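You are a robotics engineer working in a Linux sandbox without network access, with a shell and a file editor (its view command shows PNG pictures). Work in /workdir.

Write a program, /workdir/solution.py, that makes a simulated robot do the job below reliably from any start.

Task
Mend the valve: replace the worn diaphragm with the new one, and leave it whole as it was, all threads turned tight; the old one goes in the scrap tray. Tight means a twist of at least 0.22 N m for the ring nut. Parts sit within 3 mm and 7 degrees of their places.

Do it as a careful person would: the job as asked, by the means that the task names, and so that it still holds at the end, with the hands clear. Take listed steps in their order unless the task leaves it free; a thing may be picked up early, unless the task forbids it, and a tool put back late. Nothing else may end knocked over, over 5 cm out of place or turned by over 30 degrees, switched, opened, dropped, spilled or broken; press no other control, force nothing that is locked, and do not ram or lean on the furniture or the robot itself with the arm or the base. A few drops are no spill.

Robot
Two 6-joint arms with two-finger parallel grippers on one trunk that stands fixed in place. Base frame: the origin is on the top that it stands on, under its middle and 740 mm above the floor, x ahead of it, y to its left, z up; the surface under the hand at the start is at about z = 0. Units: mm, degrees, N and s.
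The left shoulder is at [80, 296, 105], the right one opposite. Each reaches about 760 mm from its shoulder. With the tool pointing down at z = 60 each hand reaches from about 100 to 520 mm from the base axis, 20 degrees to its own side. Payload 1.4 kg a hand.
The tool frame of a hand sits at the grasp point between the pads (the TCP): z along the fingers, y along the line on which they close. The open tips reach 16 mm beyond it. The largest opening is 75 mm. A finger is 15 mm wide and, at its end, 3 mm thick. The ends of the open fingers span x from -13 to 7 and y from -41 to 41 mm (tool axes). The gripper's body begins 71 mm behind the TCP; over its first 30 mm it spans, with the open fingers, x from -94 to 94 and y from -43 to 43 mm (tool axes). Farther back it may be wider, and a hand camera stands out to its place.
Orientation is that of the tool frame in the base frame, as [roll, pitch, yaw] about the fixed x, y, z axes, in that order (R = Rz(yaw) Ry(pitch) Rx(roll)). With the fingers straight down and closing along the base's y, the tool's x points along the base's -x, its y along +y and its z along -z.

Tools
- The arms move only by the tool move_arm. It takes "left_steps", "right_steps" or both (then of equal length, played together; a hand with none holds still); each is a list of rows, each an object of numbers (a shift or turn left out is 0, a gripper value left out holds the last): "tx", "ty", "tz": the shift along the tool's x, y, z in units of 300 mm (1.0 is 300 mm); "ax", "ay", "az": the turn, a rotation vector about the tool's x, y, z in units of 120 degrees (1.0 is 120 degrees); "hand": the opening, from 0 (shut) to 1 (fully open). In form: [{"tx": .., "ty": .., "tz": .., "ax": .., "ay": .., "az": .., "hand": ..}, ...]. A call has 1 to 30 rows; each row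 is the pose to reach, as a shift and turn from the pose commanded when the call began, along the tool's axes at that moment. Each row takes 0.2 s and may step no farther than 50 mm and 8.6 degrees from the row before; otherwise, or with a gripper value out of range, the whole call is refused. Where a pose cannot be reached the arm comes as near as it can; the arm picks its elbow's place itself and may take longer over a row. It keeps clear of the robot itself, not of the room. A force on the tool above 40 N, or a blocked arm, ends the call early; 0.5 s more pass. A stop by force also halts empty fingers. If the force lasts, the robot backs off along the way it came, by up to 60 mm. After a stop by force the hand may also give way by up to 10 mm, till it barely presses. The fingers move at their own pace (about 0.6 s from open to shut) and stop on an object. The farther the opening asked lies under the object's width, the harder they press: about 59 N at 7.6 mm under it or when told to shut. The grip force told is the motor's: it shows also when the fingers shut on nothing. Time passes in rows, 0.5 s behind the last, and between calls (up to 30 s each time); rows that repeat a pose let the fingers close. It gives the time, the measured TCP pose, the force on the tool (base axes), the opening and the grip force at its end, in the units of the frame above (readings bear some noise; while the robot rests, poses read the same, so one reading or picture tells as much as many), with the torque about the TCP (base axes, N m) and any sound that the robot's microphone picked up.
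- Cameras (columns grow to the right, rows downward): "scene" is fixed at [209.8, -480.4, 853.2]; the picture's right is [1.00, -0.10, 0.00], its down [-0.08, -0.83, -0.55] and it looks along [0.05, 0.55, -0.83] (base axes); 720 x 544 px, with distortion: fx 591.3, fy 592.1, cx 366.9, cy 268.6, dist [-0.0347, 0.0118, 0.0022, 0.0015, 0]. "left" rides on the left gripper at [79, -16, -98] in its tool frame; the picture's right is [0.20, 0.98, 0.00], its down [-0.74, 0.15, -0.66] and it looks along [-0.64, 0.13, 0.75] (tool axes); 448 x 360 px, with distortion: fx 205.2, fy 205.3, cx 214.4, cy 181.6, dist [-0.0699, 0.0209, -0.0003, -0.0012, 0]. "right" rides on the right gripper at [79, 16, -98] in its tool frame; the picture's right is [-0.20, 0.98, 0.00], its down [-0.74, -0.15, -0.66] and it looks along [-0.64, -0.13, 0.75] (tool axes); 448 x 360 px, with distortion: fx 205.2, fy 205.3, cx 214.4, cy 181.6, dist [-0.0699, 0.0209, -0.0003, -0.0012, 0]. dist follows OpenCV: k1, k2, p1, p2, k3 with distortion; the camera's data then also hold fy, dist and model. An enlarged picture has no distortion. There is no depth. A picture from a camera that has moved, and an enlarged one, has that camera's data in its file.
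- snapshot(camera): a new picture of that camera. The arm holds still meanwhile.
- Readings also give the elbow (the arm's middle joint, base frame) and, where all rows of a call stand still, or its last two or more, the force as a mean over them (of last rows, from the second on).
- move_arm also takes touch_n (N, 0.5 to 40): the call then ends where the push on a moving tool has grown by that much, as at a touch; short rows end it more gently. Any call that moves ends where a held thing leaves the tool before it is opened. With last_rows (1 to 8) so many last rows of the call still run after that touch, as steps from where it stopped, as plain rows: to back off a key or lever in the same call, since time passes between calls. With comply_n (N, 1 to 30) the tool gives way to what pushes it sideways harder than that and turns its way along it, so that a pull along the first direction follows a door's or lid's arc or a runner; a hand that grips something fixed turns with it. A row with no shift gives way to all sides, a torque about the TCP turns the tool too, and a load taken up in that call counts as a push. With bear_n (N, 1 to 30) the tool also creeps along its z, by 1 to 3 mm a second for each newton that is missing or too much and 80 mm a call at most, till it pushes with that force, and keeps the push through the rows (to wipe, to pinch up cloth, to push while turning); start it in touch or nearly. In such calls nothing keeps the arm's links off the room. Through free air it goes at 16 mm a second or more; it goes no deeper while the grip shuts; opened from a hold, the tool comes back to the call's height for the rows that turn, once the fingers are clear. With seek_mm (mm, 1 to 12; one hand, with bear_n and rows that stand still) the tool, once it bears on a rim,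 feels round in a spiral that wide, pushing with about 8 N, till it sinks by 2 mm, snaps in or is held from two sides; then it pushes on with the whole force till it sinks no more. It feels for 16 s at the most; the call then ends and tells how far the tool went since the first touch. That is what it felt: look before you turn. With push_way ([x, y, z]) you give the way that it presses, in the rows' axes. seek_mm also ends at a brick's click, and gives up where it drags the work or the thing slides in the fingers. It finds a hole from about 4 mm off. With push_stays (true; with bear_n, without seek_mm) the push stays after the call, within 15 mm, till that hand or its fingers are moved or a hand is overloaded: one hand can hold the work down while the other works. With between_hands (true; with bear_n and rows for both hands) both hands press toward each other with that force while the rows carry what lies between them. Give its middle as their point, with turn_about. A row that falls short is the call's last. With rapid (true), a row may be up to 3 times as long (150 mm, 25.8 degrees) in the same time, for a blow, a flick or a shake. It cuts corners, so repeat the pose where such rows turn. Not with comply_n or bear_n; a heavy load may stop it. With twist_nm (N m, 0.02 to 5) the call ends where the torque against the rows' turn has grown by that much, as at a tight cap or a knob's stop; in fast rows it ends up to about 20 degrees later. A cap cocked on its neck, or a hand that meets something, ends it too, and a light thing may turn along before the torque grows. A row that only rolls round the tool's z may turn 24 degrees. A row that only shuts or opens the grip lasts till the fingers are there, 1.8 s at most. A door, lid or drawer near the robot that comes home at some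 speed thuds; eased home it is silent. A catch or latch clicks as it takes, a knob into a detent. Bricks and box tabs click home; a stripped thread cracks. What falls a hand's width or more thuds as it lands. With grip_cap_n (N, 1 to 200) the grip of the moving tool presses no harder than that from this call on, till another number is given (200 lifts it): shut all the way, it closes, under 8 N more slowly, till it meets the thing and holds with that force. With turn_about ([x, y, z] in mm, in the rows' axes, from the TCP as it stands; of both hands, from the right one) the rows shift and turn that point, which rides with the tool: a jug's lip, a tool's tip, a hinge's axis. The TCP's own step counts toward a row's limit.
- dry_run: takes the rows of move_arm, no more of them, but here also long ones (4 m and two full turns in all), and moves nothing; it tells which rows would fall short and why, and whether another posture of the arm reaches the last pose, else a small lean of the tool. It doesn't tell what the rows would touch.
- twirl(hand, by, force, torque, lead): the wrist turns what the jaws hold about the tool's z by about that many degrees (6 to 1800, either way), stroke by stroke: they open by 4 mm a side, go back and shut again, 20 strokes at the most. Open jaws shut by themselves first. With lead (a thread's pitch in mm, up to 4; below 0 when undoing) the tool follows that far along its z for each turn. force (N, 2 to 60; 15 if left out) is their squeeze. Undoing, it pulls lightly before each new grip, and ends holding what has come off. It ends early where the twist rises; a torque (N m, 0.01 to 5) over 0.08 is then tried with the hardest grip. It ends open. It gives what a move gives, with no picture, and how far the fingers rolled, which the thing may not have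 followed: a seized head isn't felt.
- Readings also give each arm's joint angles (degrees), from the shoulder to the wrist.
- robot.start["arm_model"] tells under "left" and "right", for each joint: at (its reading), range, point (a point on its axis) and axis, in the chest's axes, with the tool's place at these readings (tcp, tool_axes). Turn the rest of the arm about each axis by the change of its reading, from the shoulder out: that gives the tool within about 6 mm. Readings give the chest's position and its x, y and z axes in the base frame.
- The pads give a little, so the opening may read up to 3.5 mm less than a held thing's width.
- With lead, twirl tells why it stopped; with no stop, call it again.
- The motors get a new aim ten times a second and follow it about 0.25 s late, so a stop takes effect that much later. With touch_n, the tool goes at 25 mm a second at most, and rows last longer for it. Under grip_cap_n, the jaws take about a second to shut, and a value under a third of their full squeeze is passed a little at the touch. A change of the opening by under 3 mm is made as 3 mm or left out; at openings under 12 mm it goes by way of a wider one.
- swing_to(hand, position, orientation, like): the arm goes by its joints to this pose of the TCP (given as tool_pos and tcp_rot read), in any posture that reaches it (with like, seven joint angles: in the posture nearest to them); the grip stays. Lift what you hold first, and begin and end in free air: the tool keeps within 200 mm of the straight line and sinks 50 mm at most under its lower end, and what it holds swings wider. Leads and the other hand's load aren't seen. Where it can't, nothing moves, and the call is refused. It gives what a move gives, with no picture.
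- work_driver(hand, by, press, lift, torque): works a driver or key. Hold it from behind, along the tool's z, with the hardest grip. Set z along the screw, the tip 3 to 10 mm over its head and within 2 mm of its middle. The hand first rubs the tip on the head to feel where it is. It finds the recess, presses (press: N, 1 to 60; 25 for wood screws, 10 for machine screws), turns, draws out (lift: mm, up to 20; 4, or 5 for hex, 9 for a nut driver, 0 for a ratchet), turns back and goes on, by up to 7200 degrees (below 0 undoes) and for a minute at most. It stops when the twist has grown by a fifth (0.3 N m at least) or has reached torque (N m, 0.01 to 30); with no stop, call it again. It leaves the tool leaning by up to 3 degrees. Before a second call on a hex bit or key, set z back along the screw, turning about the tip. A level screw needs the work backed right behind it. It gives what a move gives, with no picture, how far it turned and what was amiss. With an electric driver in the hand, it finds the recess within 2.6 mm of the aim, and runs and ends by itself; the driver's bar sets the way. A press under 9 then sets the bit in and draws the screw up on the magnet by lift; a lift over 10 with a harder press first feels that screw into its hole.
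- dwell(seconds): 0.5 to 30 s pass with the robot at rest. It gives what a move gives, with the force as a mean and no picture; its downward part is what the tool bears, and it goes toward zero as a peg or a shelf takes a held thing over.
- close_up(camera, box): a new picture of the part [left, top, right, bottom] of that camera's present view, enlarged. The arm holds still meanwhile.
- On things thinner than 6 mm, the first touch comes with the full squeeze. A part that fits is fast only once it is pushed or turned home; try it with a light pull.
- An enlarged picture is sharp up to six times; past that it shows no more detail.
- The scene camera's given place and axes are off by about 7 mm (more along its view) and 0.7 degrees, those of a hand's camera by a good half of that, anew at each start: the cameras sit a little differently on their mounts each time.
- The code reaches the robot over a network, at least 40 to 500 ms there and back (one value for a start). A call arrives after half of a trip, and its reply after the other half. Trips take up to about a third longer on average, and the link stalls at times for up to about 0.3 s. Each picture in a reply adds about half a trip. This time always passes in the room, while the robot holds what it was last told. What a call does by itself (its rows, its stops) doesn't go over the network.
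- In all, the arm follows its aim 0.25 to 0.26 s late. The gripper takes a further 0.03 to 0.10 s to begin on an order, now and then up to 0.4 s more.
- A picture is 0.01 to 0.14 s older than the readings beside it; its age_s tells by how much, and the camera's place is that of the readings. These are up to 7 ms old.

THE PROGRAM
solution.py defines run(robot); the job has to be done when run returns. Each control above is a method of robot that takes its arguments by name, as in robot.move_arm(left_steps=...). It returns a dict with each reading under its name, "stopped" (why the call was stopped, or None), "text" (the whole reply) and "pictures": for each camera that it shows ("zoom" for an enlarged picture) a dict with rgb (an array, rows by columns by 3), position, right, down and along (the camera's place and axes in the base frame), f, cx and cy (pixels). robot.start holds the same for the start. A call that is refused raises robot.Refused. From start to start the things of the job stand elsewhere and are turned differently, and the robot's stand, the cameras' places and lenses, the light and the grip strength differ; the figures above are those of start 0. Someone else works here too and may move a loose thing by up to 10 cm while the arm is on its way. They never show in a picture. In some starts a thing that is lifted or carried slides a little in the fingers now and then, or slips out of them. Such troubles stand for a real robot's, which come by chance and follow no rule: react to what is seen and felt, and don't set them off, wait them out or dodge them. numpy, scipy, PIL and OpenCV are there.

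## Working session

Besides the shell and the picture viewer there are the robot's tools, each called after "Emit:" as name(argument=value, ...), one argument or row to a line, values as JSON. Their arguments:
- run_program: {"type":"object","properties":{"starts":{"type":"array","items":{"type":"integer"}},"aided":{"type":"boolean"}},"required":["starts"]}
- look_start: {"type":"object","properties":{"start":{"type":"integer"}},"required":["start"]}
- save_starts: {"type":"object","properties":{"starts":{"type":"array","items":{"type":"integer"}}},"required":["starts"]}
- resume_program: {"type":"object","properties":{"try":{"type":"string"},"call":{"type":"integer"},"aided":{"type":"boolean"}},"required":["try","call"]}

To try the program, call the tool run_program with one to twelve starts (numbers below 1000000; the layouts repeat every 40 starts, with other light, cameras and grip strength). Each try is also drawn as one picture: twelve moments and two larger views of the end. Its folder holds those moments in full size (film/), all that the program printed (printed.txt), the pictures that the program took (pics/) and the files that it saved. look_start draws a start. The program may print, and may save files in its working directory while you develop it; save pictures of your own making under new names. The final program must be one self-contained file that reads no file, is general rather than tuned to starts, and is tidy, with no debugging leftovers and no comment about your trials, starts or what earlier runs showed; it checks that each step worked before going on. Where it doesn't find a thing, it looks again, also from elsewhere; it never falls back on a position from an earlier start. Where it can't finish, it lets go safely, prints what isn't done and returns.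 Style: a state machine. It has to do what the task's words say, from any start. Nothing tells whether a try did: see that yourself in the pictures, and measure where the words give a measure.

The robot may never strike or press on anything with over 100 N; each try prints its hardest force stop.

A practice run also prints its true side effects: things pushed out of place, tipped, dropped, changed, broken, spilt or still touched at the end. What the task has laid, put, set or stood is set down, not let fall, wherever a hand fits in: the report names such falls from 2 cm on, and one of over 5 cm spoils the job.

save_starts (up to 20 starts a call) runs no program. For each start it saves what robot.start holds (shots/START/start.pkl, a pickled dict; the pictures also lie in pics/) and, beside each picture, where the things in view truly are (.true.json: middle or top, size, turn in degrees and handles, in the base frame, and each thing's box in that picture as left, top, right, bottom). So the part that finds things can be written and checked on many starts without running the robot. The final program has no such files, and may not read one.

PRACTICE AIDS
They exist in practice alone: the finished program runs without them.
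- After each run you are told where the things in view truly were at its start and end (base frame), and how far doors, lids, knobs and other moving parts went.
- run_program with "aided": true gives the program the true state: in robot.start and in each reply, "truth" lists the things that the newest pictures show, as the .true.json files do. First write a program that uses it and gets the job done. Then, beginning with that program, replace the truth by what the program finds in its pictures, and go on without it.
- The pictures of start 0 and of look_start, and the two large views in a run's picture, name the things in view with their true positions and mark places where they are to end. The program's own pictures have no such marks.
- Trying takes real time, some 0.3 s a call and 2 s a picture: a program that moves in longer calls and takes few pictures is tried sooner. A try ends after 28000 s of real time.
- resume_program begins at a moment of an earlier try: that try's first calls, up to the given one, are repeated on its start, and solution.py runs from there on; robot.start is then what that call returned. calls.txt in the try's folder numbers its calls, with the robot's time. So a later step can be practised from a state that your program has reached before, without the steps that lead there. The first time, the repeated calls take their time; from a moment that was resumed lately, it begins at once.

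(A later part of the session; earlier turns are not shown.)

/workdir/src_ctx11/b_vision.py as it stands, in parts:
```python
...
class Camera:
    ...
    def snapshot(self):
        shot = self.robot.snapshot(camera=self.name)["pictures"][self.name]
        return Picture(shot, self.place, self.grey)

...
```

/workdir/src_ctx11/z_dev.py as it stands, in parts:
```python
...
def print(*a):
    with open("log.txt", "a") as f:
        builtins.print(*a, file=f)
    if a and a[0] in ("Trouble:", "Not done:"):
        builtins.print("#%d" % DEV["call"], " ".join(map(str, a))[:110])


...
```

Emit:
run_program(
  starts=[2011,2012,2013,2014,2015,2016,2017,2018,2019,2020,2022,2023],
)

```text
start 2011: the program ran to its end; ended at 580 s after 484 calls; force stops 0; side effects: none; picture: runs/092_start2011/film.png
truly, at the start (base frame, mm): new diaphragm middle [242.0, 14.0, 13.0], turned 103.0 degrees; air cylinder middle [310.0, 100.0, 107.0], turned -90.0 degrees; ring nut middle [310.0, 100.0, 72.0], turned -90.0 degrees; scrap tray top [346.0, -145.0, 4.0], turned -135.0 degrees; leaflet middle [486.0, 184.0, 133.0], turned -89.0 degrees; scrap tray middle [346.0, -145.0, 16.0], turned -135.0 degrees
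truly, at the end (base frame, mm): air cylinder middle [310.0, 100.0, 107.0], turned -93.0 degrees; ring nut middle [310.0, 100.0, 72.0], turned -19.0 degrees; worn diaphragm middle [346.0, -153.0, 17.0], turned -110.0 degrees; scrap tray middle [346.0, -145.0, 16.0], turned -135.0 degrees; leaflet middle [486.0, 184.0, 133.0], turned -89.0 degrees
Done: things found
Done: ring nut undone
Done: air cylinder taken off
Done: piston and spring taken out
Done: worn diaphragm in the scrap tray
Done: new diaphragm fitted
Done: piston fitted
Done: spring in place
Done: air cylinder fitted
Done: ring nut tight
Done: hands clear

start 2012: the program ran to its end; ended at 661 s after 458 calls; force stops 0; side effects: none; picture: runs/092_start2012/film.png
truly, at the start (base frame, mm): air cylinder middle [310.0, 200.0, 107.0], turned -90.0 degrees; ring nut middle [310.0, 200.0, 72.0], turned -90.0 degrees; scrap tray top [370.0, -130.0, 4.0], turned -90.0 degrees; leaflet middle [588.0, 258.0, 133.0], turned -92.0 degrees; scrap tray middle [370.0, -130.0, 16.0], turned -90.0 degrees
truly, at the end (base frame, mm): air cylinder middle [310.0, 200.0, 107.0], turned -91.0 degrees; ring nut middle [310.0, 200.0, 72.0], turned 1.0 degrees; worn diaphragm middle [373.0, -135.0, 17.0], turned -125.0 degrees; scrap tray top [370.0, -130.0, 4.0], turned -90.0 degrees; scrap tray middle [370.0, -130.0, 16.0], turned -90.0 degrees
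Done: things found
Done: ring nut undone
Done: air cylinder taken off
Done: piston and spring taken out
Done: worn diaphragm in the scrap tray
Done: new diaphragm fitted
Done: piston fitted
Done: spring in place
Done: air cylinder fitted
Done: ring nut tight
Done: hands clear

start 2013: the program ran to its end; ended at 535 s after 386 calls; force stops 0; side effects: none; picture: runs/092_start2013/film.png
truly, at the start (base frame, mm): new diaphragm middle [190.0, -147.0, 13.0], turned 153.0 degrees; air cylinder middle [310.0, -200.0, 107.0], turned -90.0 degrees; ring nut middle [310.0, -200.0, 72.0], turned -90.0 degrees; scrap tray top [255.0, -334.0, 4.0], turned 151.0 degrees; leaflet middle [543.0, -218.0, 133.0], turned -70.0 degrees; scrap tray middle [255.0, -334.0, 16.0], turned 151.0 degrees
truly, at the end (base frame, mm): air cylinder middle [310.0, -200.0, 107.0], turned -73.0 degrees; ring nut middle [310.0, -200.0, 72.0], turned -8.0 degrees; worn diaphragm middle [254.0, -335.0, 17.0], turned -81.0 degrees; scrap tray top [255.0, -334.0, 4.0], turned 151.0 degrees; scrap tray middle [255.0, -334.0, 16.0], turned 151.0 degrees; leaflet middle [543.0, -218.0, 133.0], turned -70.0 degrees
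Done: things found
Done: ring nut undone
Done: air cylinder taken off
Done: piston and spring taken out
Done: worn diaphragm in the scrap tray
Done: new diaphragm fitted
Done: piston fitted
Done: spring in place
Done: air cylinder fitted
Done: ring nut tight
Done: hands clear

start 2014: the program ran to its end; ended at 697 s after 512 calls; force stops 0; side effects: none; picture: runs/092_start2014/film.png
truly, at the start (base frame, mm): new diaphragm middle [139.0, -24.0, 13.0], turned 77.0 degrees; air cylinder middle [310.0, 100.0, 107.0], turned -90.0 degrees; ring nut middle [310.0, 100.0, 72.0], turned -90.0 degrees; scrap tray top [372.0, -62.0, 4.0], turned -97.0 degrees; leaflet middle [584.0, 187.0, 133.0], turned -80.0 degrees; scrap tray middle [372.0, -62.0, 16.0], turned -97.0 degrees
truly, at the end (base frame, mm): air cylinder middle [310.0, 100.0, 107.0], turned -96.0 degrees; ring nut middle [310.0, 100.0, 72.0], turned -4.0 degrees
Done: things found
Done: ring nut undone
Done: air cylinder taken off
Done: piston and spring taken out
Done: worn diaphragm in the scrap tray
Done: new diaphragm fitted
Done: piston fitted
Done: spring in place
Done: air cylinder fitted
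Done: ring nut tight
Done: hands clear

start 2015: the program ran to its end; ended at 601 s after 385 calls; force stops 0; side effects: none; picture: runs/092_start2015/film.png
truly, at the start (base frame, mm): new diaphragm middle [214.0, -334.0, 13.0], turned 165.0 degrees; air cylinder middle [260.0, -200.0, 107.0], turned -90.0 degrees; ring nut middle [260.0, -200.0, 72.0], turned -90.0 degrees; scrap tray top [347.0, -311.0, 4.0], turned 116.0 degrees; scrap tray middle [347.0, -311.0, 16.0], turned 116.0 degrees; leaflet middle [537.0, -104.0, 133.0], turned -90.0 degrees
truly, at the end (base frame, mm): air cylinder middle [260.0, -200.0, 107.0], turned -94.0 degrees; ring nut middle [260.0, -200.0, 72.0], turned 0.0 degrees; worn diaphragm middle [350.0, -311.0, 17.0], turned -120.0 degrees; scrap tray top [347.0, -311.0, 4.0], turned 116.0 degrees; scrap tray middle [347.0, -311.0, 16.0], turned 116.0 degrees
Done: things found
Done: ring nut undone
Done: air cylinder taken off
Done: piston and spring taken out
Done: worn diaphragm in the scrap tray
Done: new diaphragm fitted
Done: piston fitted
Done: spring in place
Done: air cylinder fitted
Done: ring nut tight
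Done: hands clear

start 2016: the program ran to its end; ended at 602 s after 440 calls; force stops 0; side effects: none; picture: runs/092_start2016/film.png
truly, at the start (base frame, mm): new diaphragm middle [362.0, -119.0, 13.0], turned 140.0 degrees; air cylinder middle [310.0, 100.0, 107.0], turned -90.0 degrees; ring nut middle [310.0, 100.0, 72.0], turned -90.0 degrees; scrap tray top [240.0, -98.0, 4.0], turned -37.0 degrees; leaflet middle [612.0, 174.0, 133.0], turned -105.0 degrees; scrap tray middle [240.0, -98.0, 16.0], turned -37.0 degrees
truly, at the end (base frame, mm): new diaphragm middle [310.0, 99.0, 75.0], turned -126.0 degrees; air cylinder middle [310.0, 100.0, 107.0], turned -92.0 degrees; ring nut middle [310.0, 100.0, 72.0], turned -1.0 degrees; scrap tray middle [240.0, -98.0, 16.0], turned -37.0 degrees
Done: things found
Done: ring nut undone
Done: air cylinder taken off
Done: piston and spring taken out
Done: worn diaphragm in the scrap tray
Done: new diaphragm fitted
Done: piston fitted
Done: spring in place
Done: air cylinder fitted
Done: ring nut tight
Done: hands clear

start 2017: the program ran to its end; ended at 512 s after 407 calls; force stops 0; side effects: none; picture: runs/092_start2017/film.png
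truly, at the start (base frame, mm): new diaphragm middle [330.0, -396.0, 13.0], turned -110.0 degrees; air cylinder middle [260.0, -200.0, 107.0], turned -90.0 degrees; ring nut middle [260.0, -200.0, 72.0], turned -90.0 degrees; scrap tray top [320.0, -530.0, 4.0], turned -90.0 degrees; scrap tray middle [320.0, -530.0, 16.0], turned -90.0 degrees; leaflet middle [582.0, -280.0, 133.0], turned -94.0 degrees
truly, at the end (base frame, mm): air cylinder middle [260.0, -200.0, 107.0], turned -92.0 degrees; ring nut middle [260.0, -200.0, 72.0], turned -35.0 degrees; worn diaphragm middle [320.0, -531.0, 17.0], turned -158.0 degrees; scrap tray top [320.0, -530.0, 4.0], turned -90.0 degrees; scrap tray middle [320.0, -530.0, 16.0], turned -90.0 degrees
Done: things found
Done: ring nut undone
Done: air cylinder taken off
Done: piston and spring taken out
Done: worn diaphragm in the scrap tray
Done: new diaphragm fitted
Done: piston fitted
Done: spring in place
Done: air cylinder fitted
Done: ring nut tight
Done: hands clear

start 2018: the program ran to its end; ended at 517 s after 403 calls; force stops 0; side effects: none; picture: runs/092_start2018/film.png
truly, at the start (base frame, mm): new diaphragm middle [309.0, -377.0, 13.0], turned 23.0 degrees; air cylinder middle [260.0, -200.0, 107.0], turned -90.0 degrees; ring nut middle [260.0, -200.0, 72.0], turned -90.0 degrees; scrap tray top [196.0, -395.0, 4.0], turned -97.0 degrees; scrap tray middle [196.0, -395.0, 16.0], turned -97.0 degrees; leaflet middle [544.0, -205.0, 133.0], turned -83.0 degrees
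truly, at the end (base frame, mm): air cylinder middle [260.0, -200.0, 107.0], turned -91.0 degrees; ring nut middle [260.0, -200.0, 72.0], turned -2.0 degrees; worn diaphragm middle [192.0, -393.0, 17.0], turned -94.0 degrees; scrap tray top [196.0, -395.0, 4.0], turned -97.0 degrees; scrap tray middle [196.0, -395.0, 16.0], turned -97.0 degrees; leaflet middle [544.0, -205.0, 133.0], turned -83.0 degrees
Done: things found
Done: ring nut undone
Done: air cylinder taken off
Done: piston and spring taken out
Done: worn diaphragm in the scrap tray
Done: new diaphragm fitted
Done: piston fitted
Done: spring in place
Done: air cylinder fitted
Done: ring nut tight
Done: hands clear

start 2019: the program ran to its end; ended at 557 s after 415 calls; force stops 0; side effects: none; picture: runs/092_start2019/film.png
truly, at the start (base frame, mm): new diaphragm middle [277.0, -453.0, 13.0], turned 163.0 degrees; air cylinder middle [310.0, -150.0, 107.0], turned -90.0 degrees; ring nut middle [310.0, -150.0, 72.0], turned -90.0 degrees; scrap tray top [393.0, -253.0, 4.0], turned -109.0 degrees; scrap tray middle [393.0, -253.0, 16.0], turned -109.0 degrees; leaflet middle [635.0, -159.0, 133.0], turned -91.0 degrees
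truly, at the end (base frame, mm): air cylinder middle [310.0, -150.0, 107.0], turned -92.0 degrees; ring nut middle [310.0, -150.0, 72.0], turned -4.0 degrees; worn diaphragm middle [395.0, -253.0, 17.0], turned -113.0 degrees; scrap tray middle [393.0, -253.0, 16.0], turned -109.0 degrees
Done: things found
Done: ring nut undone
Done: air cylinder taken off
Done: piston and spring taken out
Done: worn diaphragm in the scrap tray
Done: new diaphragm fitted
Done: piston fitted
Done: spring in place
Done: air cylinder fitted
Done: ring nut tight
Done: hands clear

start 2020: the program ran to its end; ended at 554 s after 446 calls; force stops 0; side effects: none; picture: runs/092_start2020/film.png
truly, at the start (base frame, mm): new diaphragm middle [336.0, 57.0, 13.0], turned 48.0 degrees; air cylinder middle [310.0, 200.0, 107.0], turned -90.0 degrees; ring nut middle [310.0, 200.0, 72.0], turned -90.0 degrees; scrap tray top [370.0, -130.0, 4.0], turned -90.0 degrees; scrap tray middle [370.0, -130.0, 16.0], turned -90.0 degrees; leaflet middle [598.0, 80.0, 133.0], turned -92.0 degrees
truly, at the end (base frame, mm): air cylinder middle [310.0, 200.0, 107.0], turned -91.0 degrees; ring nut middle [310.0, 200.0, 72.0], turned -11.0 degrees; worn diaphragm middle [373.0, -135.0, 17.0], turned -124.0 degrees; scrap tray top [370.0, -130.0, 4.0], turned -90.0 degrees; scrap tray middle [370.0, -130.0, 16.0], turned -90.0 degrees
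Done: things found
Done: ring nut undone
Done: air cylinder taken off
Done: piston and spring taken out
Done: worn diaphragm in the scrap tray
Done: new diaphragm fitted
Done: piston fitted
Done: spring in place
Done: air cylinder fitted
Done: ring nut tight
Done: hands clear

start 2022: the program ran to its end; ended at 602 s after 501 calls; force stops 0; side effects: none; picture: runs/092_start2022/film.png
truly, at the start (base frame, mm): new diaphragm middle [180.0, -134.0, 13.0], turned -149.0 degrees; air cylinder middle [310.0, 100.0, 107.0], turned -90.0 degrees; ring nut middle [310.0, 100.0, 72.0], turned -90.0 degrees; scrap tray top [336.0, -95.0, 4.0], turned 88.0 degrees; scrap tray middle [336.0, -95.0, 16.0], turned 88.0 degrees; leaflet middle [598.0, 87.0, 133.0], turned -89.0 degrees
truly, at the end (base frame, mm): air cylinder middle [310.0, 100.0, 107.0], turned -92.0 degrees; ring nut middle [310.0, 100.0, 72.0], turned 0.0 degrees; worn diaphragm middle [335.0, -96.0, 17.0], turned -106.0 degrees; scrap tray top [336.0, -95.0, 4.0], turned 88.0 degrees; scrap tray middle [336.0, -95.0, 16.0], turned 88.0 degrees
Done: things found
Done: ring nut undone
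Done: air cylinder taken off
Done: piston and spring taken out
Done: worn diaphragm in the scrap tray
Done: new diaphragm fitted
Done: piston fitted
Done: spring in place
Done: air cylinder fitted
Done: ring nut tight
Done: hands clear

start 2023: the program ran to its end; ended at 671 s after 589 calls; force stops 0; side effects: none; picture: runs/092_start2023/film.png
truly, at the start (base frame, mm): new diaphragm middle [395.0, -407.0, 13.0], turned -4.0 degrees; air cylinder middle [310.0, -200.0, 107.0], turned -90.0 degrees; ring nut middle [310.0, -200.0, 72.0], turned -90.0 degrees; scrap tray top [263.0, -414.0, 4.0], turned 120.0 degrees; leaflet middle [601.0, -254.0, 133.0], turned -90.0 degrees; scrap tray middle [263.0, -414.0, 16.0], turned 120.0 degrees
truly, at the end (base frame, mm): air cylinder middle [310.0, -200.0, 107.0], turned -83.0 degrees; ring nut middle [310.0, -200.0, 72.0], turned 4.0 degrees; worn diaphragm middle [267.0, -417.0, 17.0], turned -139.0 degrees; scrap tray top [263.0, -414.0, 4.0], turned 120.0 degrees; scrap tray middle [263.0, -414.0, 16.0], turned 120.0 degrees
Done: things found
Done: ring nut undone
Done: air cylinder taken off
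Done: piston and spring taken out
Done: worn diaphragm in the scrap tray
Done: new diaphragm fitted
Done: piston fitted
Done: spring in place
Done: air cylinder fitted
Done: ring nut tight
Done: hands clear
```

```bash
cd /workdir && cmp solution.py final_v2.py && cat proof.py && cat nutyaw.py | head -30; ls runs/092_start2017/film
```

```text
"""proof.py RUN out [starts...]: for each try, the pictures that end the steps: tray, diaphragm, piston, spring, nut."""
import sys,glob,cv2,numpy as np
run,out=sys.argv[1:3]
dirs=sorted(glob.glob(f'runs/{run}_start*'))
if sys.argv[3:]: dirs=[d for d in dirs if d.split('start')[1] in sys.argv[3:]]
H=150
rows=[]
for d in dirs:
    p=sorted(glob.glob(d+'/pics/*.png'))
    sc=[i for i,f in enumerate(p) if f.endswith('scene.png')]
    pick=[p[sc[-5]-1],p[sc[-4]-1],p[sc[-3]-1],p[sc[-2]-1],p[-1]]
    row=[]
    for f in pick:
        im=cv2.imread(f); s=min(H/im.shape[0],H*1.1/im.shape[1]); im=cv2.resize(im,None,fx=s,fy=s,interpolation=cv2.INTER_AREA)
        c=np.zeros((H,int(H*1.1)+1,3),np.uint8); c[:im.shape[0],:im.shape[1]]=im; row.append(c)
    row=np.hstack(row); cv2.putText(row,d.split('start')[1],(3,14),0,0.5,(0,255,255),1); rows.append(row)
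if len(rows)%2: rows.append(rows[0]*0)
h=len(rows)//2
cv2.imwrite(out,np.hstack([np.vstack(rows[:h]),np.vstack(rows[h:])]))
import glob,re
rows=[]
for d in sorted(glob.glob('runs/02[5-9]_start*')+glob.glob('runs/03[013]_start*')):
    try: L=open(d+'/log.txt').read().split('\n')
    except: continue
    yaw=None;at={};seq=[];st=None
    for l in L:
        m=re.match(r'=== STATE (\w+)',l)
        if m: st=m[1]; at[st]=yaw
        m=re.search(r'TRUTH ring nut \(\[[^,]*, [^,]*, ([\d.]+)\], \d+\) (\S+)',l)
        if m:
            yaw=float(m[2])
            if st=='TIGHTEN_NUT': seq.append((float(m[1]),yaw))
    if 'WITHDRAW' in at and at.get('TIGHTEN_NUT') is not None and seq:
        rows.append((at['WITHDRAW'],at['TIGHTEN_NUT'],at['LIFT_CYLINDER'],d[5:],seq[-1][0]))
for r in sorted(rows): print('end %4.0f  put back %4.0f  diff %4.0f  after undo %4.0f %s z%.0f'%(r[0],r[1],(r[0]-r[1]+180)%360-180,r[2],r[3],r[4]))
00_0s.png
01_36s.png
02_59s.png
03_94s.png
04_119s.png
05_165s.png
06_207s.png
07_256s.png
08_292s.png
09_385s.png
10_456s.png
11_512s.png
```

```bash
cd /workdir && python3 proof.py 091 view/p091.jpg && python3 proof.py 092 view/p092.jpg
```

```text
(no output)
```

View /workdir/view/p091.jpg

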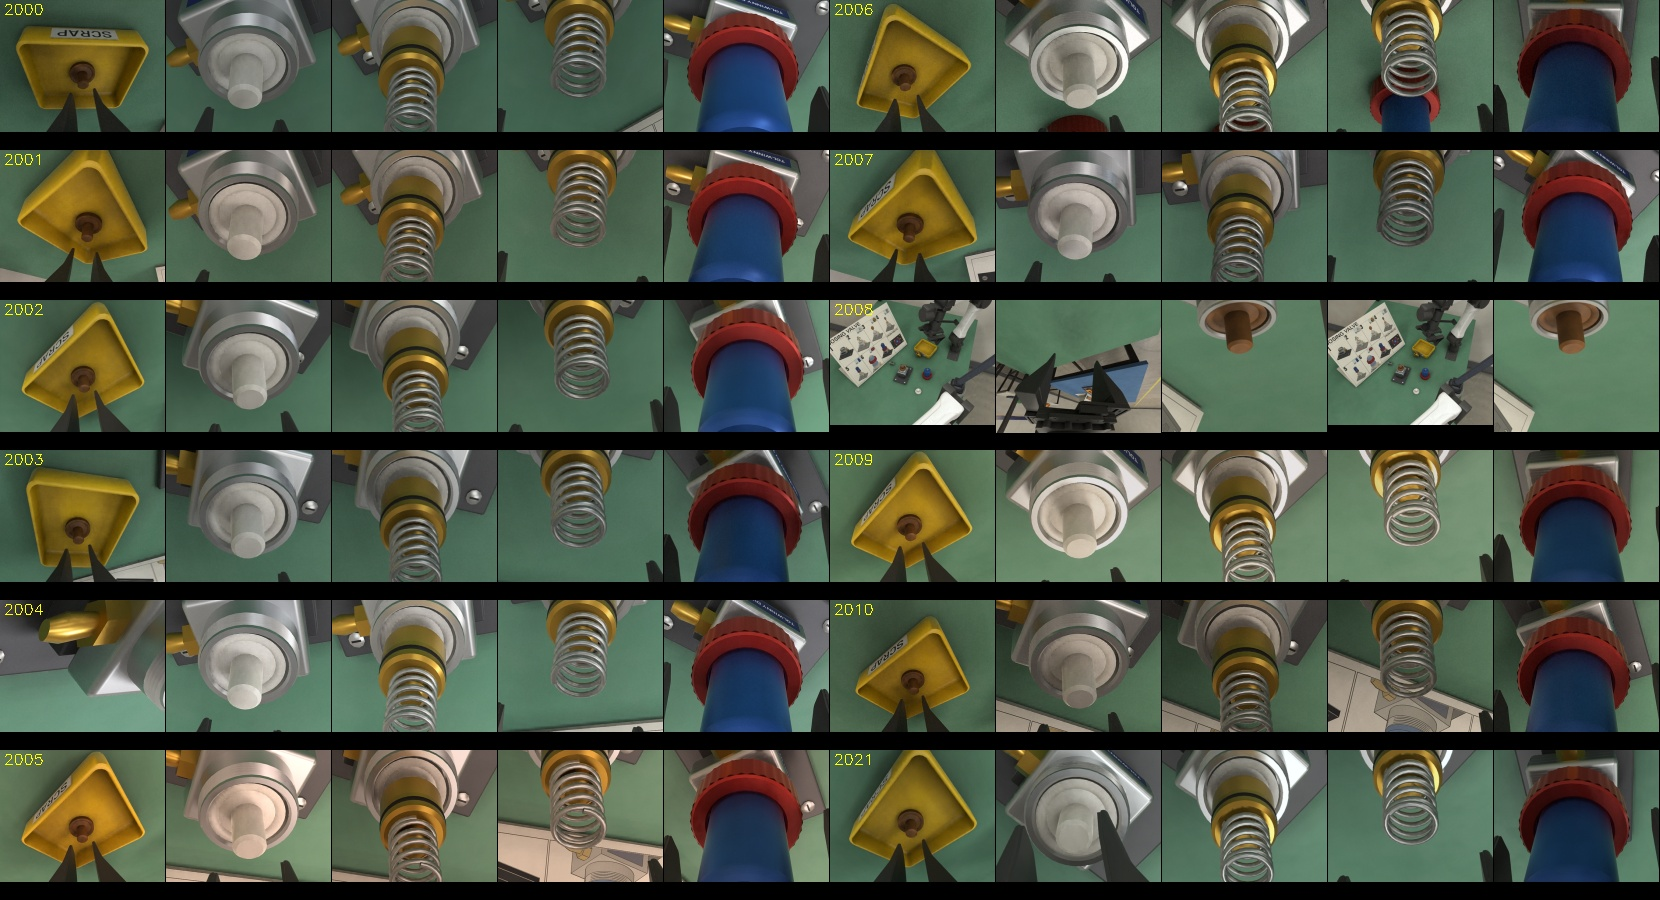

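View /workdir/view/p092.jpg

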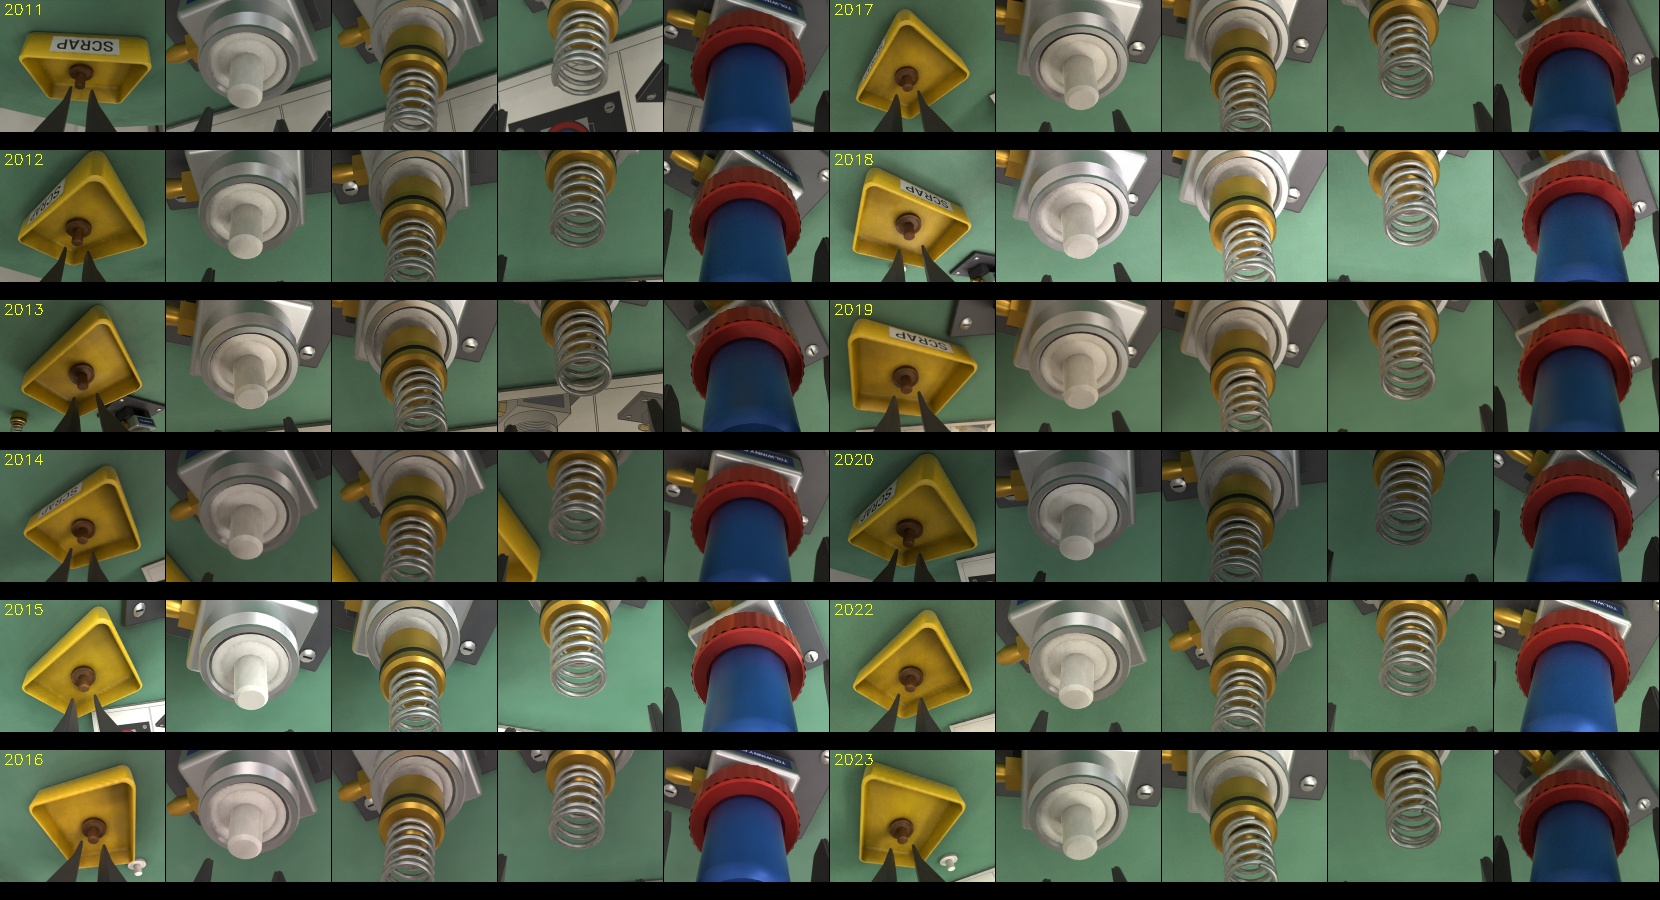

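```bash
cd /workdir && grep -n snapshot runs/092_start2017/calls.txt | tail -3; tail -2 runs/092_start2017/calls.txt; cat > solution.py <<'E'
def run(robot):
    for camera in ("right", "scene"):
        for t in robot.snapshot(camera=camera).get("truth") or []:
            if t["name"] in ("ring nut", "air cylinder") and "centre" in t:
                print(camera, t["name"], t["centre"], t["yaw"], t["tilt"])
E
python3 - <<'E'
import cv2,glob,numpy as np
fs=sorted(glob.glob('/workdir/runs/091_start2004/film/*.png'))
cv2.imwrite('/workdir/view/f2004.jpg',np.hstack([cv2.imread(f) for f in (fs[7],fs[-1])]))
E
```

```text
222:222 290.3 s snapshot
226:226 291.9 s snapshot
254:254 325.3 s snapshot
406 508.2 s move_arm
407 512.2 s move_arm
```

View /workdir/view/f2004.jpg

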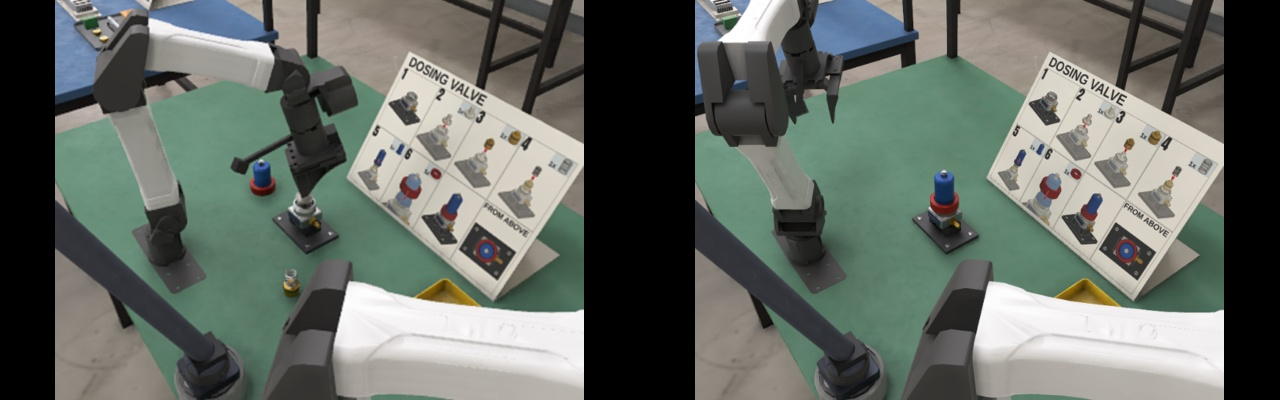

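```bash
cd /workdir && python3 - <<'E'
import cv2,glob,numpy as np
p=sorted(glob.glob('runs/091_start2004/pics/*.png'))
sc=[i for i,f in enumerate(p) if f.endswith('scene.png')]
print([p[i][-13:] for i in sc])
sel=p[sc[-6]-2:sc[-5]+2]
print([f[-13:] for f in sel])
ims=[cv2.putText(cv2.resize(cv2.imread(f),(224,180)),f[-13:-4],(3,14),0,0.5,(0,255,255)) for f in sel[:12]]
while len(ims)%6: ims.append(ims[0]*0)
cv2.imwrite('view/f2004.jpg',np.vstack([np.hstack(ims[i:i+6]) for i in range(0,len(ims),6)]))
E
```

```text
['000_scene.png', '006_scene.png', '038_scene.png', '133_scene.png', '154_scene.png', '173_scene.png', '194_scene.png', '201_scene.png', '241_scene.png', '272_scene.png', '276_scene.png', '303_scene.png']
['/187_zoom.png', '/193_zoom.png', '194_scene.png', '/196_zoom.png', '/197_left.png', '/198_zoom.png', '/199_zoom.png', '/200_zoom.png', '201_scene.png', '/202_zoom.png']
```

View /workdir/view/f2004.jpg

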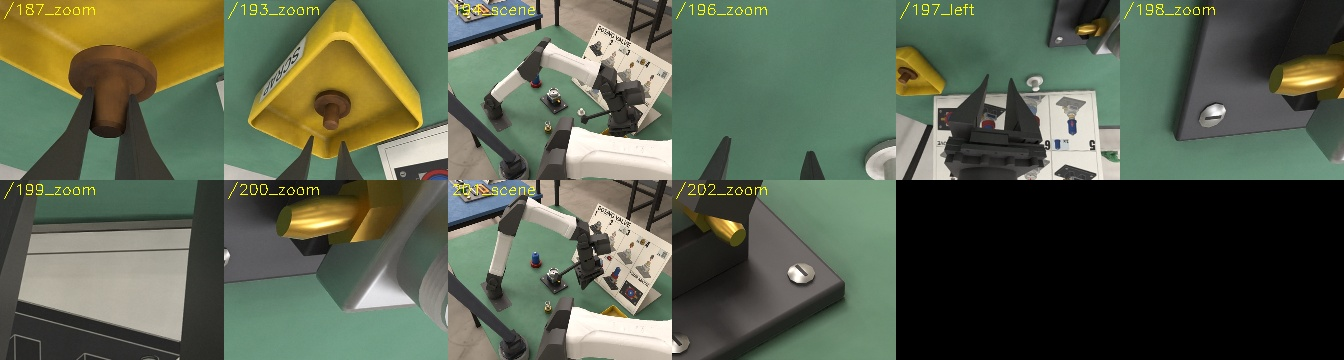

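Emit:
resume_program(
  try="092_start2017",
  call=254,
  aided=true,
)

```text
start 2017: the program ran to its end; ended at 326 s after 2 calls; force stops 0; side effects: none; picture: runs/093_start2017/film.png
truly, at the start (base frame, mm): new diaphragm middle [330.0, -396.0, 13.0], turned -110.0 degrees; air cylinder middle [260.0, -200.0, 107.0], turned -90.0 degrees; ring nut middle [260.0, -200.0, 72.0], turned -90.0 degrees; scrap tray top [320.0, -530.0, 4.0], turned -90.0 degrees; scrap tray middle [320.0, -530.0, 16.0], turned -90.0 degrees; leaflet middle [582.0, -280.0, 133.0], turned -94.0 degrees
truly, at the end (base frame, mm): air cylinder middle [261.0, -200.0, 107.0], turned -91.0 degrees; ring nut middle [260.0, -200.0, 78.0], turned -34.0 degrees; worn diaphragm middle [320.0, -531.0, 17.0], turned -158.0 degrees; scrap tray top [320.0, -530.0, 4.0], turned -90.0 degrees; leaflet middle [582.0, -280.0, 133.0], turned -94.0 degrees; scrap tray middle [320.0, -530.0, 16.0], turned -90.0 degrees
right air cylinder [261.0, -200.0, 107.0] -91.0 0
right ring nut [260.0, -200.0, 78.0] -34.0 0
scene air cylinder [261.0, -200.0, 107.0] -91.0 0
scene ring nut [260.0, -200.0, 78.0] -34.0 0
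```

```bash
cd /workdir && cp final_v2.py solution.py && wc -l solution.py
```

```text
1583 solution.py
```

Emit:
run_program(
  starts=[2024,2025,2026,2027,2028,2029,2030,2031,2032,2033,2034,2035],
)

```text
start 2024: the program ran to its end; ended at 463 s after 365 calls; force stops 0; side effects: none; picture: runs/094_start2024/film.png
truly, at the start (base frame, mm): air cylinder middle [310.0, 200.0, 107.0], turned -90.0 degrees; ring nut middle [310.0, 200.0, 72.0], turned -90.0 degrees; leaflet middle [590.0, 214.0, 133.0], turned -109.0 degrees; scrap tray middle [256.0, -90.0, 16.0], turned -106.0 degrees
truly, at the end (base frame, mm): air cylinder middle [310.0, 200.0, 107.0], turned -85.0 degrees; ring nut middle [310.0, 200.0, 72.0], turned 4.0 degrees; worn diaphragm middle [256.0, -92.0, 17.0], turned -131.0 degrees; scrap tray middle [256.0, -90.0, 16.0], turned -106.0 degrees
Done: things found
Done: ring nut undone
Done: air cylinder taken off
Done: piston and spring taken out
Done: worn diaphragm in the scrap tray
Done: new diaphragm fitted
Done: piston fitted
Done: spring in place
Done: air cylinder fitted
Done: ring nut tight
Done: hands clear

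start 2025: the program ran to its end; ended at 525 s after 374 calls; force stops 0; side effects: none; picture: runs/094_start2025/film.png
truly, at the start (base frame, mm): new diaphragm middle [413.0, -33.0, 13.0], turned 11.0 degrees; air cylinder middle [310.0, 100.0, 107.0], turned -90.0 degrees; ring nut middle [310.0, 100.0, 72.0], turned -90.0 degrees; scrap tray top [246.0, -177.0, 4.0], turned 49.0 degrees; scrap tray middle [246.0, -177.0, 16.0], turned 49.0 degrees; leaflet middle [643.0, 40.0, 133.0], turned -85.0 degrees
truly, at the end (base frame, mm): air cylinder middle [310.0, 100.0, 107.0], turned -90.0 degrees; ring nut middle [310.0, 100.0, 72.0], turned -4.0 degrees; worn diaphragm middle [248.0, -182.0, 17.0], turned -120.0 degrees; scrap tray top [246.0, -177.0, 4.0], turned 49.0 degrees; scrap tray middle [246.0, -177.0, 16.0], turned 49.0 degrees
Done: things found
Done: ring nut undone
Done: air cylinder taken off
Done: piston and spring taken out
Done: worn diaphragm in the scrap tray
Done: new diaphragm fitted
Done: piston fitted
Done: spring in place
Done: air cylinder fitted
Done: ring nut tight
Done: hands clear

start 2026: the program ran to its end; ended at 540 s after 388 calls; force stops 0; side effects: none; picture: runs/094_start2026/film.png
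truly, at the start (base frame, mm): new diaphragm middle [219.0, -188.0, 13.0], turned 29.0 degrees; air cylinder middle [310.0, -150.0, 107.0], turned -90.0 degrees; ring nut middle [310.0, -150.0, 72.0], turned -90.0 degrees; scrap tray top [329.0, -343.0, 4.0], turned 158.0 degrees; scrap tray middle [329.0, -343.0, 16.0], turned 158.0 degrees; leaflet middle [540.0, -222.0, 133.0], turned -96.0 degrees
truly, at the end (base frame, mm): air cylinder middle [310.0, -150.0, 107.0], turned -88.0 degrees; ring nut middle [310.0, -150.0, 72.0], turned -1.0 degrees; worn diaphragm middle [330.0, -344.0, 17.0], turned -130.0 degrees; scrap tray top [329.0, -343.0, 4.0], turned 158.0 degrees; scrap tray middle [329.0, -343.0, 16.0], turned 158.0 degrees
Done: things found
Done: ring nut undone
Done: air cylinder taken off
Done: piston and spring taken out
Done: worn diaphragm in the scrap tray
Done: new diaphragm fitted
Done: piston fitted
Done: spring in place
Done: air cylinder fitted
Done: ring nut tight
Done: hands clear

start 2027: the program ran to its end; ended at 515 s after 415 calls; force stops 0; side effects: none; picture: runs/094_start2027/film.png
truly, at the start (base frame, mm): new diaphragm middle [365.0, -350.0, 13.0], turned -71.0 degrees; air cylinder middle [310.0, -150.0, 107.0], turned -90.0 degrees; ring nut middle [310.0, -150.0, 72.0], turned -90.0 degrees; scrap tray top [370.0, -480.0, 4.0], turned -90.0 degrees; scrap tray middle [370.0, -480.0, 16.0], turned -90.0 degrees; leaflet middle [649.0, -178.0, 133.0], turned -84.0 degrees
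truly, at the end (base frame, mm): air cylinder middle [310.0, -150.0, 107.0], turned -91.0 degrees; ring nut middle [310.0, -150.0, 72.0], turned -3.0 degrees; worn diaphragm middle [370.0, -483.0, 17.0], turned -149.0 degrees; scrap tray top [370.0, -480.0, 4.0], turned -90.0 degrees; scrap tray middle [370.0, -480.0, 16.0], turned -90.0 degrees
Done: things found
Done: ring nut undone
Done: air cylinder taken off
Done: piston and spring taken out
Done: worn diaphragm in the scrap tray
Done: new diaphragm fitted
Done: piston fitted
Done: spring in place
Done: air cylinder fitted
Done: ring nut tight
Done: hands clear

start 2028: the program ran to its end; ended at 723 s after 524 calls; force stops 0; side effects: none; picture: runs/094_start2028/film.png
truly, at the start (base frame, mm): new diaphragm middle [346.0, -276.0, 13.0], turned -119.0 degrees; air cylinder middle [260.0, -100.0, 107.0], turned -90.0 degrees; ring nut middle [260.0, -100.0, 72.0], turned -90.0 degrees; scrap tray top [320.0, -430.0, 4.0], turned -90.0 degrees; leaflet middle [536.0, -168.0, 133.0], turned -91.0 degrees; scrap tray middle [320.0, -430.0, 16.0], turned -90.0 degrees
truly, at the end (base frame, mm): air cylinder middle [260.0, -100.0, 107.0], turned -84.0 degrees; ring nut middle [260.0, -100.0, 72.0], turned 2.0 degrees; worn diaphragm middle [319.0, -432.0, 17.0], turned -159.0 degrees; scrap tray top [320.0, -430.0, 4.0], turned -90.0 degrees; scrap tray middle [320.0, -430.0, 16.0], turned -90.0 degrees
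Done: things found
Done: ring nut undone
Done: air cylinder taken off
Done: piston and spring taken out
Done: worn diaphragm in the scrap tray
Done: new diaphragm fitted
Done: piston fitted
Done: spring in place
Done: air cylinder fitted
Done: ring nut tight
Done: hands clear

start 2029: the program ran to its end; ended at 629 s after 402 calls; force stops 0; side effects: none; picture: runs/094_start2029/film.png
truly, at the start (base frame, mm): air cylinder middle [310.0, 200.0, 107.0], turned -90.0 degrees; ring nut middle [310.0, 200.0, 72.0], turned -90.0 degrees; scrap tray top [214.0, -72.0, 4.0], turned 0.0 degrees; leaflet middle [593.0, 240.0, 133.0], turned -108.0 degrees; scrap tray middle [214.0, -72.0, 16.0], turned 0.0 degrees
truly, at the end (base frame, mm): air cylinder middle [310.0, 200.0, 107.0], turned -91.0 degrees; ring nut middle [310.0, 200.0, 72.0], turned -7.0 degrees; worn diaphragm middle [215.0, -73.0, 17.0], turned -134.0 degrees; scrap tray top [214.0, -72.0, 4.0], turned 0.0 degrees; scrap tray middle [214.0, -72.0, 16.0], turned 0.0 degrees
Done: things found
Done: ring nut undone
Done: air cylinder taken off
Done: piston and spring taken out
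Done: worn diaphragm in the scrap tray
Done: new diaphragm fitted
Done: piston fitted
Done: spring in place
Done: air cylinder fitted
Done: ring nut tight
Done: hands clear

start 2030: the program ran to its end; ended at 635 s after 442 calls; force stops 0; side effects: none; picture: runs/094_start2030/film.png
truly, at the start (base frame, mm): new diaphragm middle [251.0, 59.0, 13.0], turned 116.0 degrees; air cylinder middle [310.0, 200.0, 107.0], turned -90.0 degrees; ring nut middle [310.0, 200.0, 72.0], turned -90.0 degrees; scrap tray top [370.0, -130.0, 4.0], turned -90.0 degrees; scrap tray middle [370.0, -130.0, 16.0], turned -90.0 degrees; leaflet middle [584.0, 189.0, 133.0], turned -96.0 degrees
truly, at the end (base frame, mm): air cylinder middle [310.0, 200.0, 107.0], turned -91.0 degrees; ring nut middle [310.0, 200.0, 72.0], turned -7.0 degrees; worn diaphragm middle [373.0, -135.0, 17.0], turned -123.0 degrees; scrap tray middle [370.0, -130.0, 16.0], turned -90.0 degrees
Done: things found
Done: ring nut undone
Done: air cylinder taken off
Done: piston and spring taken out
Done: worn diaphragm in the scrap tray
Done: new diaphragm fitted
Done: piston fitted
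Done: spring in place
Done: air cylinder fitted
Done: ring nut tight
Done: hands clear

start 2031: the program ran to its end; ended at 649 s after 418 calls; force stops 0; side effects: none; picture: runs/094_start2031/film.png
truly, at the start (base frame, mm): new diaphragm middle [206.0, -68.0, 13.0], turned 0.0 degrees; air cylinder middle [310.0, 200.0, 107.0], turned -90.0 degrees; ring nut middle [310.0, 200.0, 72.0], turned -90.0 degrees; scrap tray top [203.0, 49.0, 4.0], turned 27.0 degrees; leaflet middle [594.0, 269.0, 133.0], turned -73.0 degrees; scrap tray middle [203.0, 49.0, 16.0], turned 27.0 degrees
truly, at the end (base frame, mm): air cylinder middle [310.0, 200.0, 107.0], turned -91.0 degrees; ring nut middle [310.0, 200.0, 72.0], turned -30.0 degrees; worn diaphragm middle [202.0, 48.0, 17.0], turned -128.0 degrees; scrap tray top [203.0, 49.0, 4.0], turned 27.0 degrees
Done: things found
Done: ring nut undone
Done: air cylinder taken off
Done: piston and spring taken out
Done: worn diaphragm in the scrap tray
Done: new diaphragm fitted
Done: piston fitted
Done: spring in place
Done: air cylinder fitted
Done: ring nut tight
Done: hands clear

start 2032: the program ran to its end; ended at 567 s after 384 calls; force stops 0; side effects: none; picture: runs/094_start2032/film.png
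truly, at the start (base frame, mm): new diaphragm middle [378.0, -450.0, 13.0], turned -57.0 degrees; air cylinder middle [310.0, -150.0, 107.0], turned -90.0 degrees; ring nut middle [310.0, -150.0, 72.0], turned -90.0 degrees; scrap tray top [362.0, -316.0, 4.0], turned -14.0 degrees; scrap tray middle [362.0, -316.0, 16.0], turned -14.0 degrees; leaflet middle [620.0, -281.0, 133.0], turned -92.0 degrees
truly, at the end (base frame, mm): air cylinder middle [310.0, -150.0, 107.0], turned -93.0 degrees; ring nut middle [310.0, -150.0, 72.0], turned -4.0 degrees; worn diaphragm middle [363.0, -317.0, 17.0], turned -122.0 degrees; scrap tray top [362.0, -316.0, 4.0], turned -14.0 degrees; scrap tray middle [362.0, -316.0, 16.0], turned -14.0 degrees
Done: things found
Done: ring nut undone
Done: air cylinder taken off
Done: piston and spring taken out
Done: worn diaphragm in the scrap tray
Done: new diaphragm fitted
Done: piston fitted
Done: spring in place
Done: air cylinder fitted
Done: ring nut tight
Done: hands clear

start 2033: the program ran to its end; ended at 930 s after 639 calls; force stops 0; side effects: none; picture: runs/094_start2033/film.png
truly, at the start (base frame, mm): new diaphragm middle [395.0, 135.0, 13.0], turned -111.0 degrees; air cylinder middle [310.0, 100.0, 107.0], turned -90.0 degrees; ring nut middle [310.0, 100.0, 72.0], turned -90.0 degrees; scrap tray top [370.0, -230.0, 4.0], turned -90.0 degrees; scrap tray middle [370.0, -230.0, 16.0], turned -90.0 degrees; leaflet middle [583.0, 60.0, 133.0], turned -102.0 degrees
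truly, at the end (base frame, mm): new diaphragm middle [310.0, 99.0, 75.0], turned -104.0 degrees; valve piston middle [310.0, 100.0, 91.0], turned -90.0 degrees; return spring middle [310.0, 99.0, 112.0], turned -87.0 degrees; air cylinder middle [310.0, 100.0, 107.0], turned -94.0 degrees; ring nut middle [310.0, 100.0, 72.0], turned -1.0 degrees; worn diaphragm middle [376.0, -230.0, 17.0], turned 158.0 degrees; scrap tray middle [370.0, -230.0, 16.0], turned -90.0 degrees
Done: things found
Done: ring nut undone
Done: air cylinder taken off
Done: piston and spring taken out
Done: worn diaphragm in the scrap tray
Done: new diaphragm fitted
Done: piston fitted
Done: spring in place
Done: air cylinder fitted
Done: ring nut tight
Done: hands clear

start 2034: the program ran to its end; ended at 561 s after 377 calls; force stops 0; side effects: none; picture: runs/094_start2034/film.png
truly, at the start (base frame, mm): new diaphragm middle [291.0, 38.0, 13.0], turned 53.0 degrees; air cylinder middle [310.0, 200.0, 107.0], turned -90.0 degrees; ring nut middle [310.0, 200.0, 72.0], turned -90.0 degrees; scrap tray top [370.0, -130.0, 4.0], turned -90.0 degrees; scrap tray middle [370.0, -130.0, 16.0], turned -90.0 degrees; leaflet middle [632.0, 111.0, 133.0], turned -93.0 degrees
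truly, at the end (base frame, mm): new diaphragm middle [310.0, 199.0, 75.0], turned 43.0 degrees; air cylinder middle [310.0, 200.0, 107.0], turned -89.0 degrees; ring nut middle [310.0, 200.0, 72.0], turned -8.0 degrees; worn diaphragm middle [372.0, -134.0, 17.0], turned -123.0 degrees; scrap tray top [370.0, -130.0, 4.0], turned -90.0 degrees; scrap tray middle [370.0, -130.0, 16.0], turned -90.0 degrees
Done: things found
Done: ring nut undone
Done: air cylinder taken off
Done: piston and spring taken out
Done: worn diaphragm in the scrap tray
Done: new diaphragm fitted
Done: piston fitted
Done: spring in place
Done: air cylinder fitted
Done: ring nut tight
Done: hands clear

start 2035: the program ran to its end; ended at 508 s after 356 calls; force stops 0; side effects: none; picture: runs/094_start2035/film.png
truly, at the start (base frame, mm): new diaphragm middle [107.0, -97.0, 13.0], turned -74.0 degrees; air cylinder middle [210.0, -150.0, 107.0], turned -90.0 degrees; ring nut middle [210.0, -150.0, 72.0], turned -90.0 degrees; scrap tray top [274.0, -338.0, 4.0], turned -164.0 degrees; scrap tray middle [274.0, -338.0, 16.0], turned -164.0 degrees; leaflet middle [516.0, -103.0, 133.0], turned -83.0 degrees
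truly, at the end (base frame, mm): air cylinder middle [210.0, -150.0, 107.0], turned -84.0 degrees; ring nut middle [210.0, -150.0, 72.0], turned -19.0 degrees; worn diaphragm middle [274.0, -339.0, 17.0], turned -142.0 degrees; scrap tray top [274.0, -338.0, 4.0], turned -164.0 degrees; scrap tray middle [274.0, -338.0, 16.0], turned -164.0 degrees
Done: things found
Done: ring nut undone
Done: air cylinder taken off
Done: piston and spring taken out
Done: worn diaphragm in the scrap tray
Done: new diaphragm fitted
Done: piston fitted
Done: spring in place
Done: air cylinder fitted
Done: ring nut tight
Done: hands clear
```

```bash
cd /workdir && cmp solution.py final_v2.py && python3 proof.py 094 view/p094.jpg && grep -c Trouble runs/094_*/printed.txt | grep -v ":0"; grep -n snapshot runs/094_start2033/calls.txt | tail -12 | tr '\n' ';'
```

```text
114:114 196.5 s snapshot;133:133 226.9 s snapshot;152:152 256.3 s snapshot;176:176 302.0 s snapshot;179:179 303.4 s snapshot;185:185 317.5 s snapshot;192:192 333.8 s snapshot;211:211 359.6 s snapshot;239:239 399.1 s snapshot;263:263 431.9 s snapshot;267:267 434.5 s snapshot;299:299 478.2 s snapshot;
```

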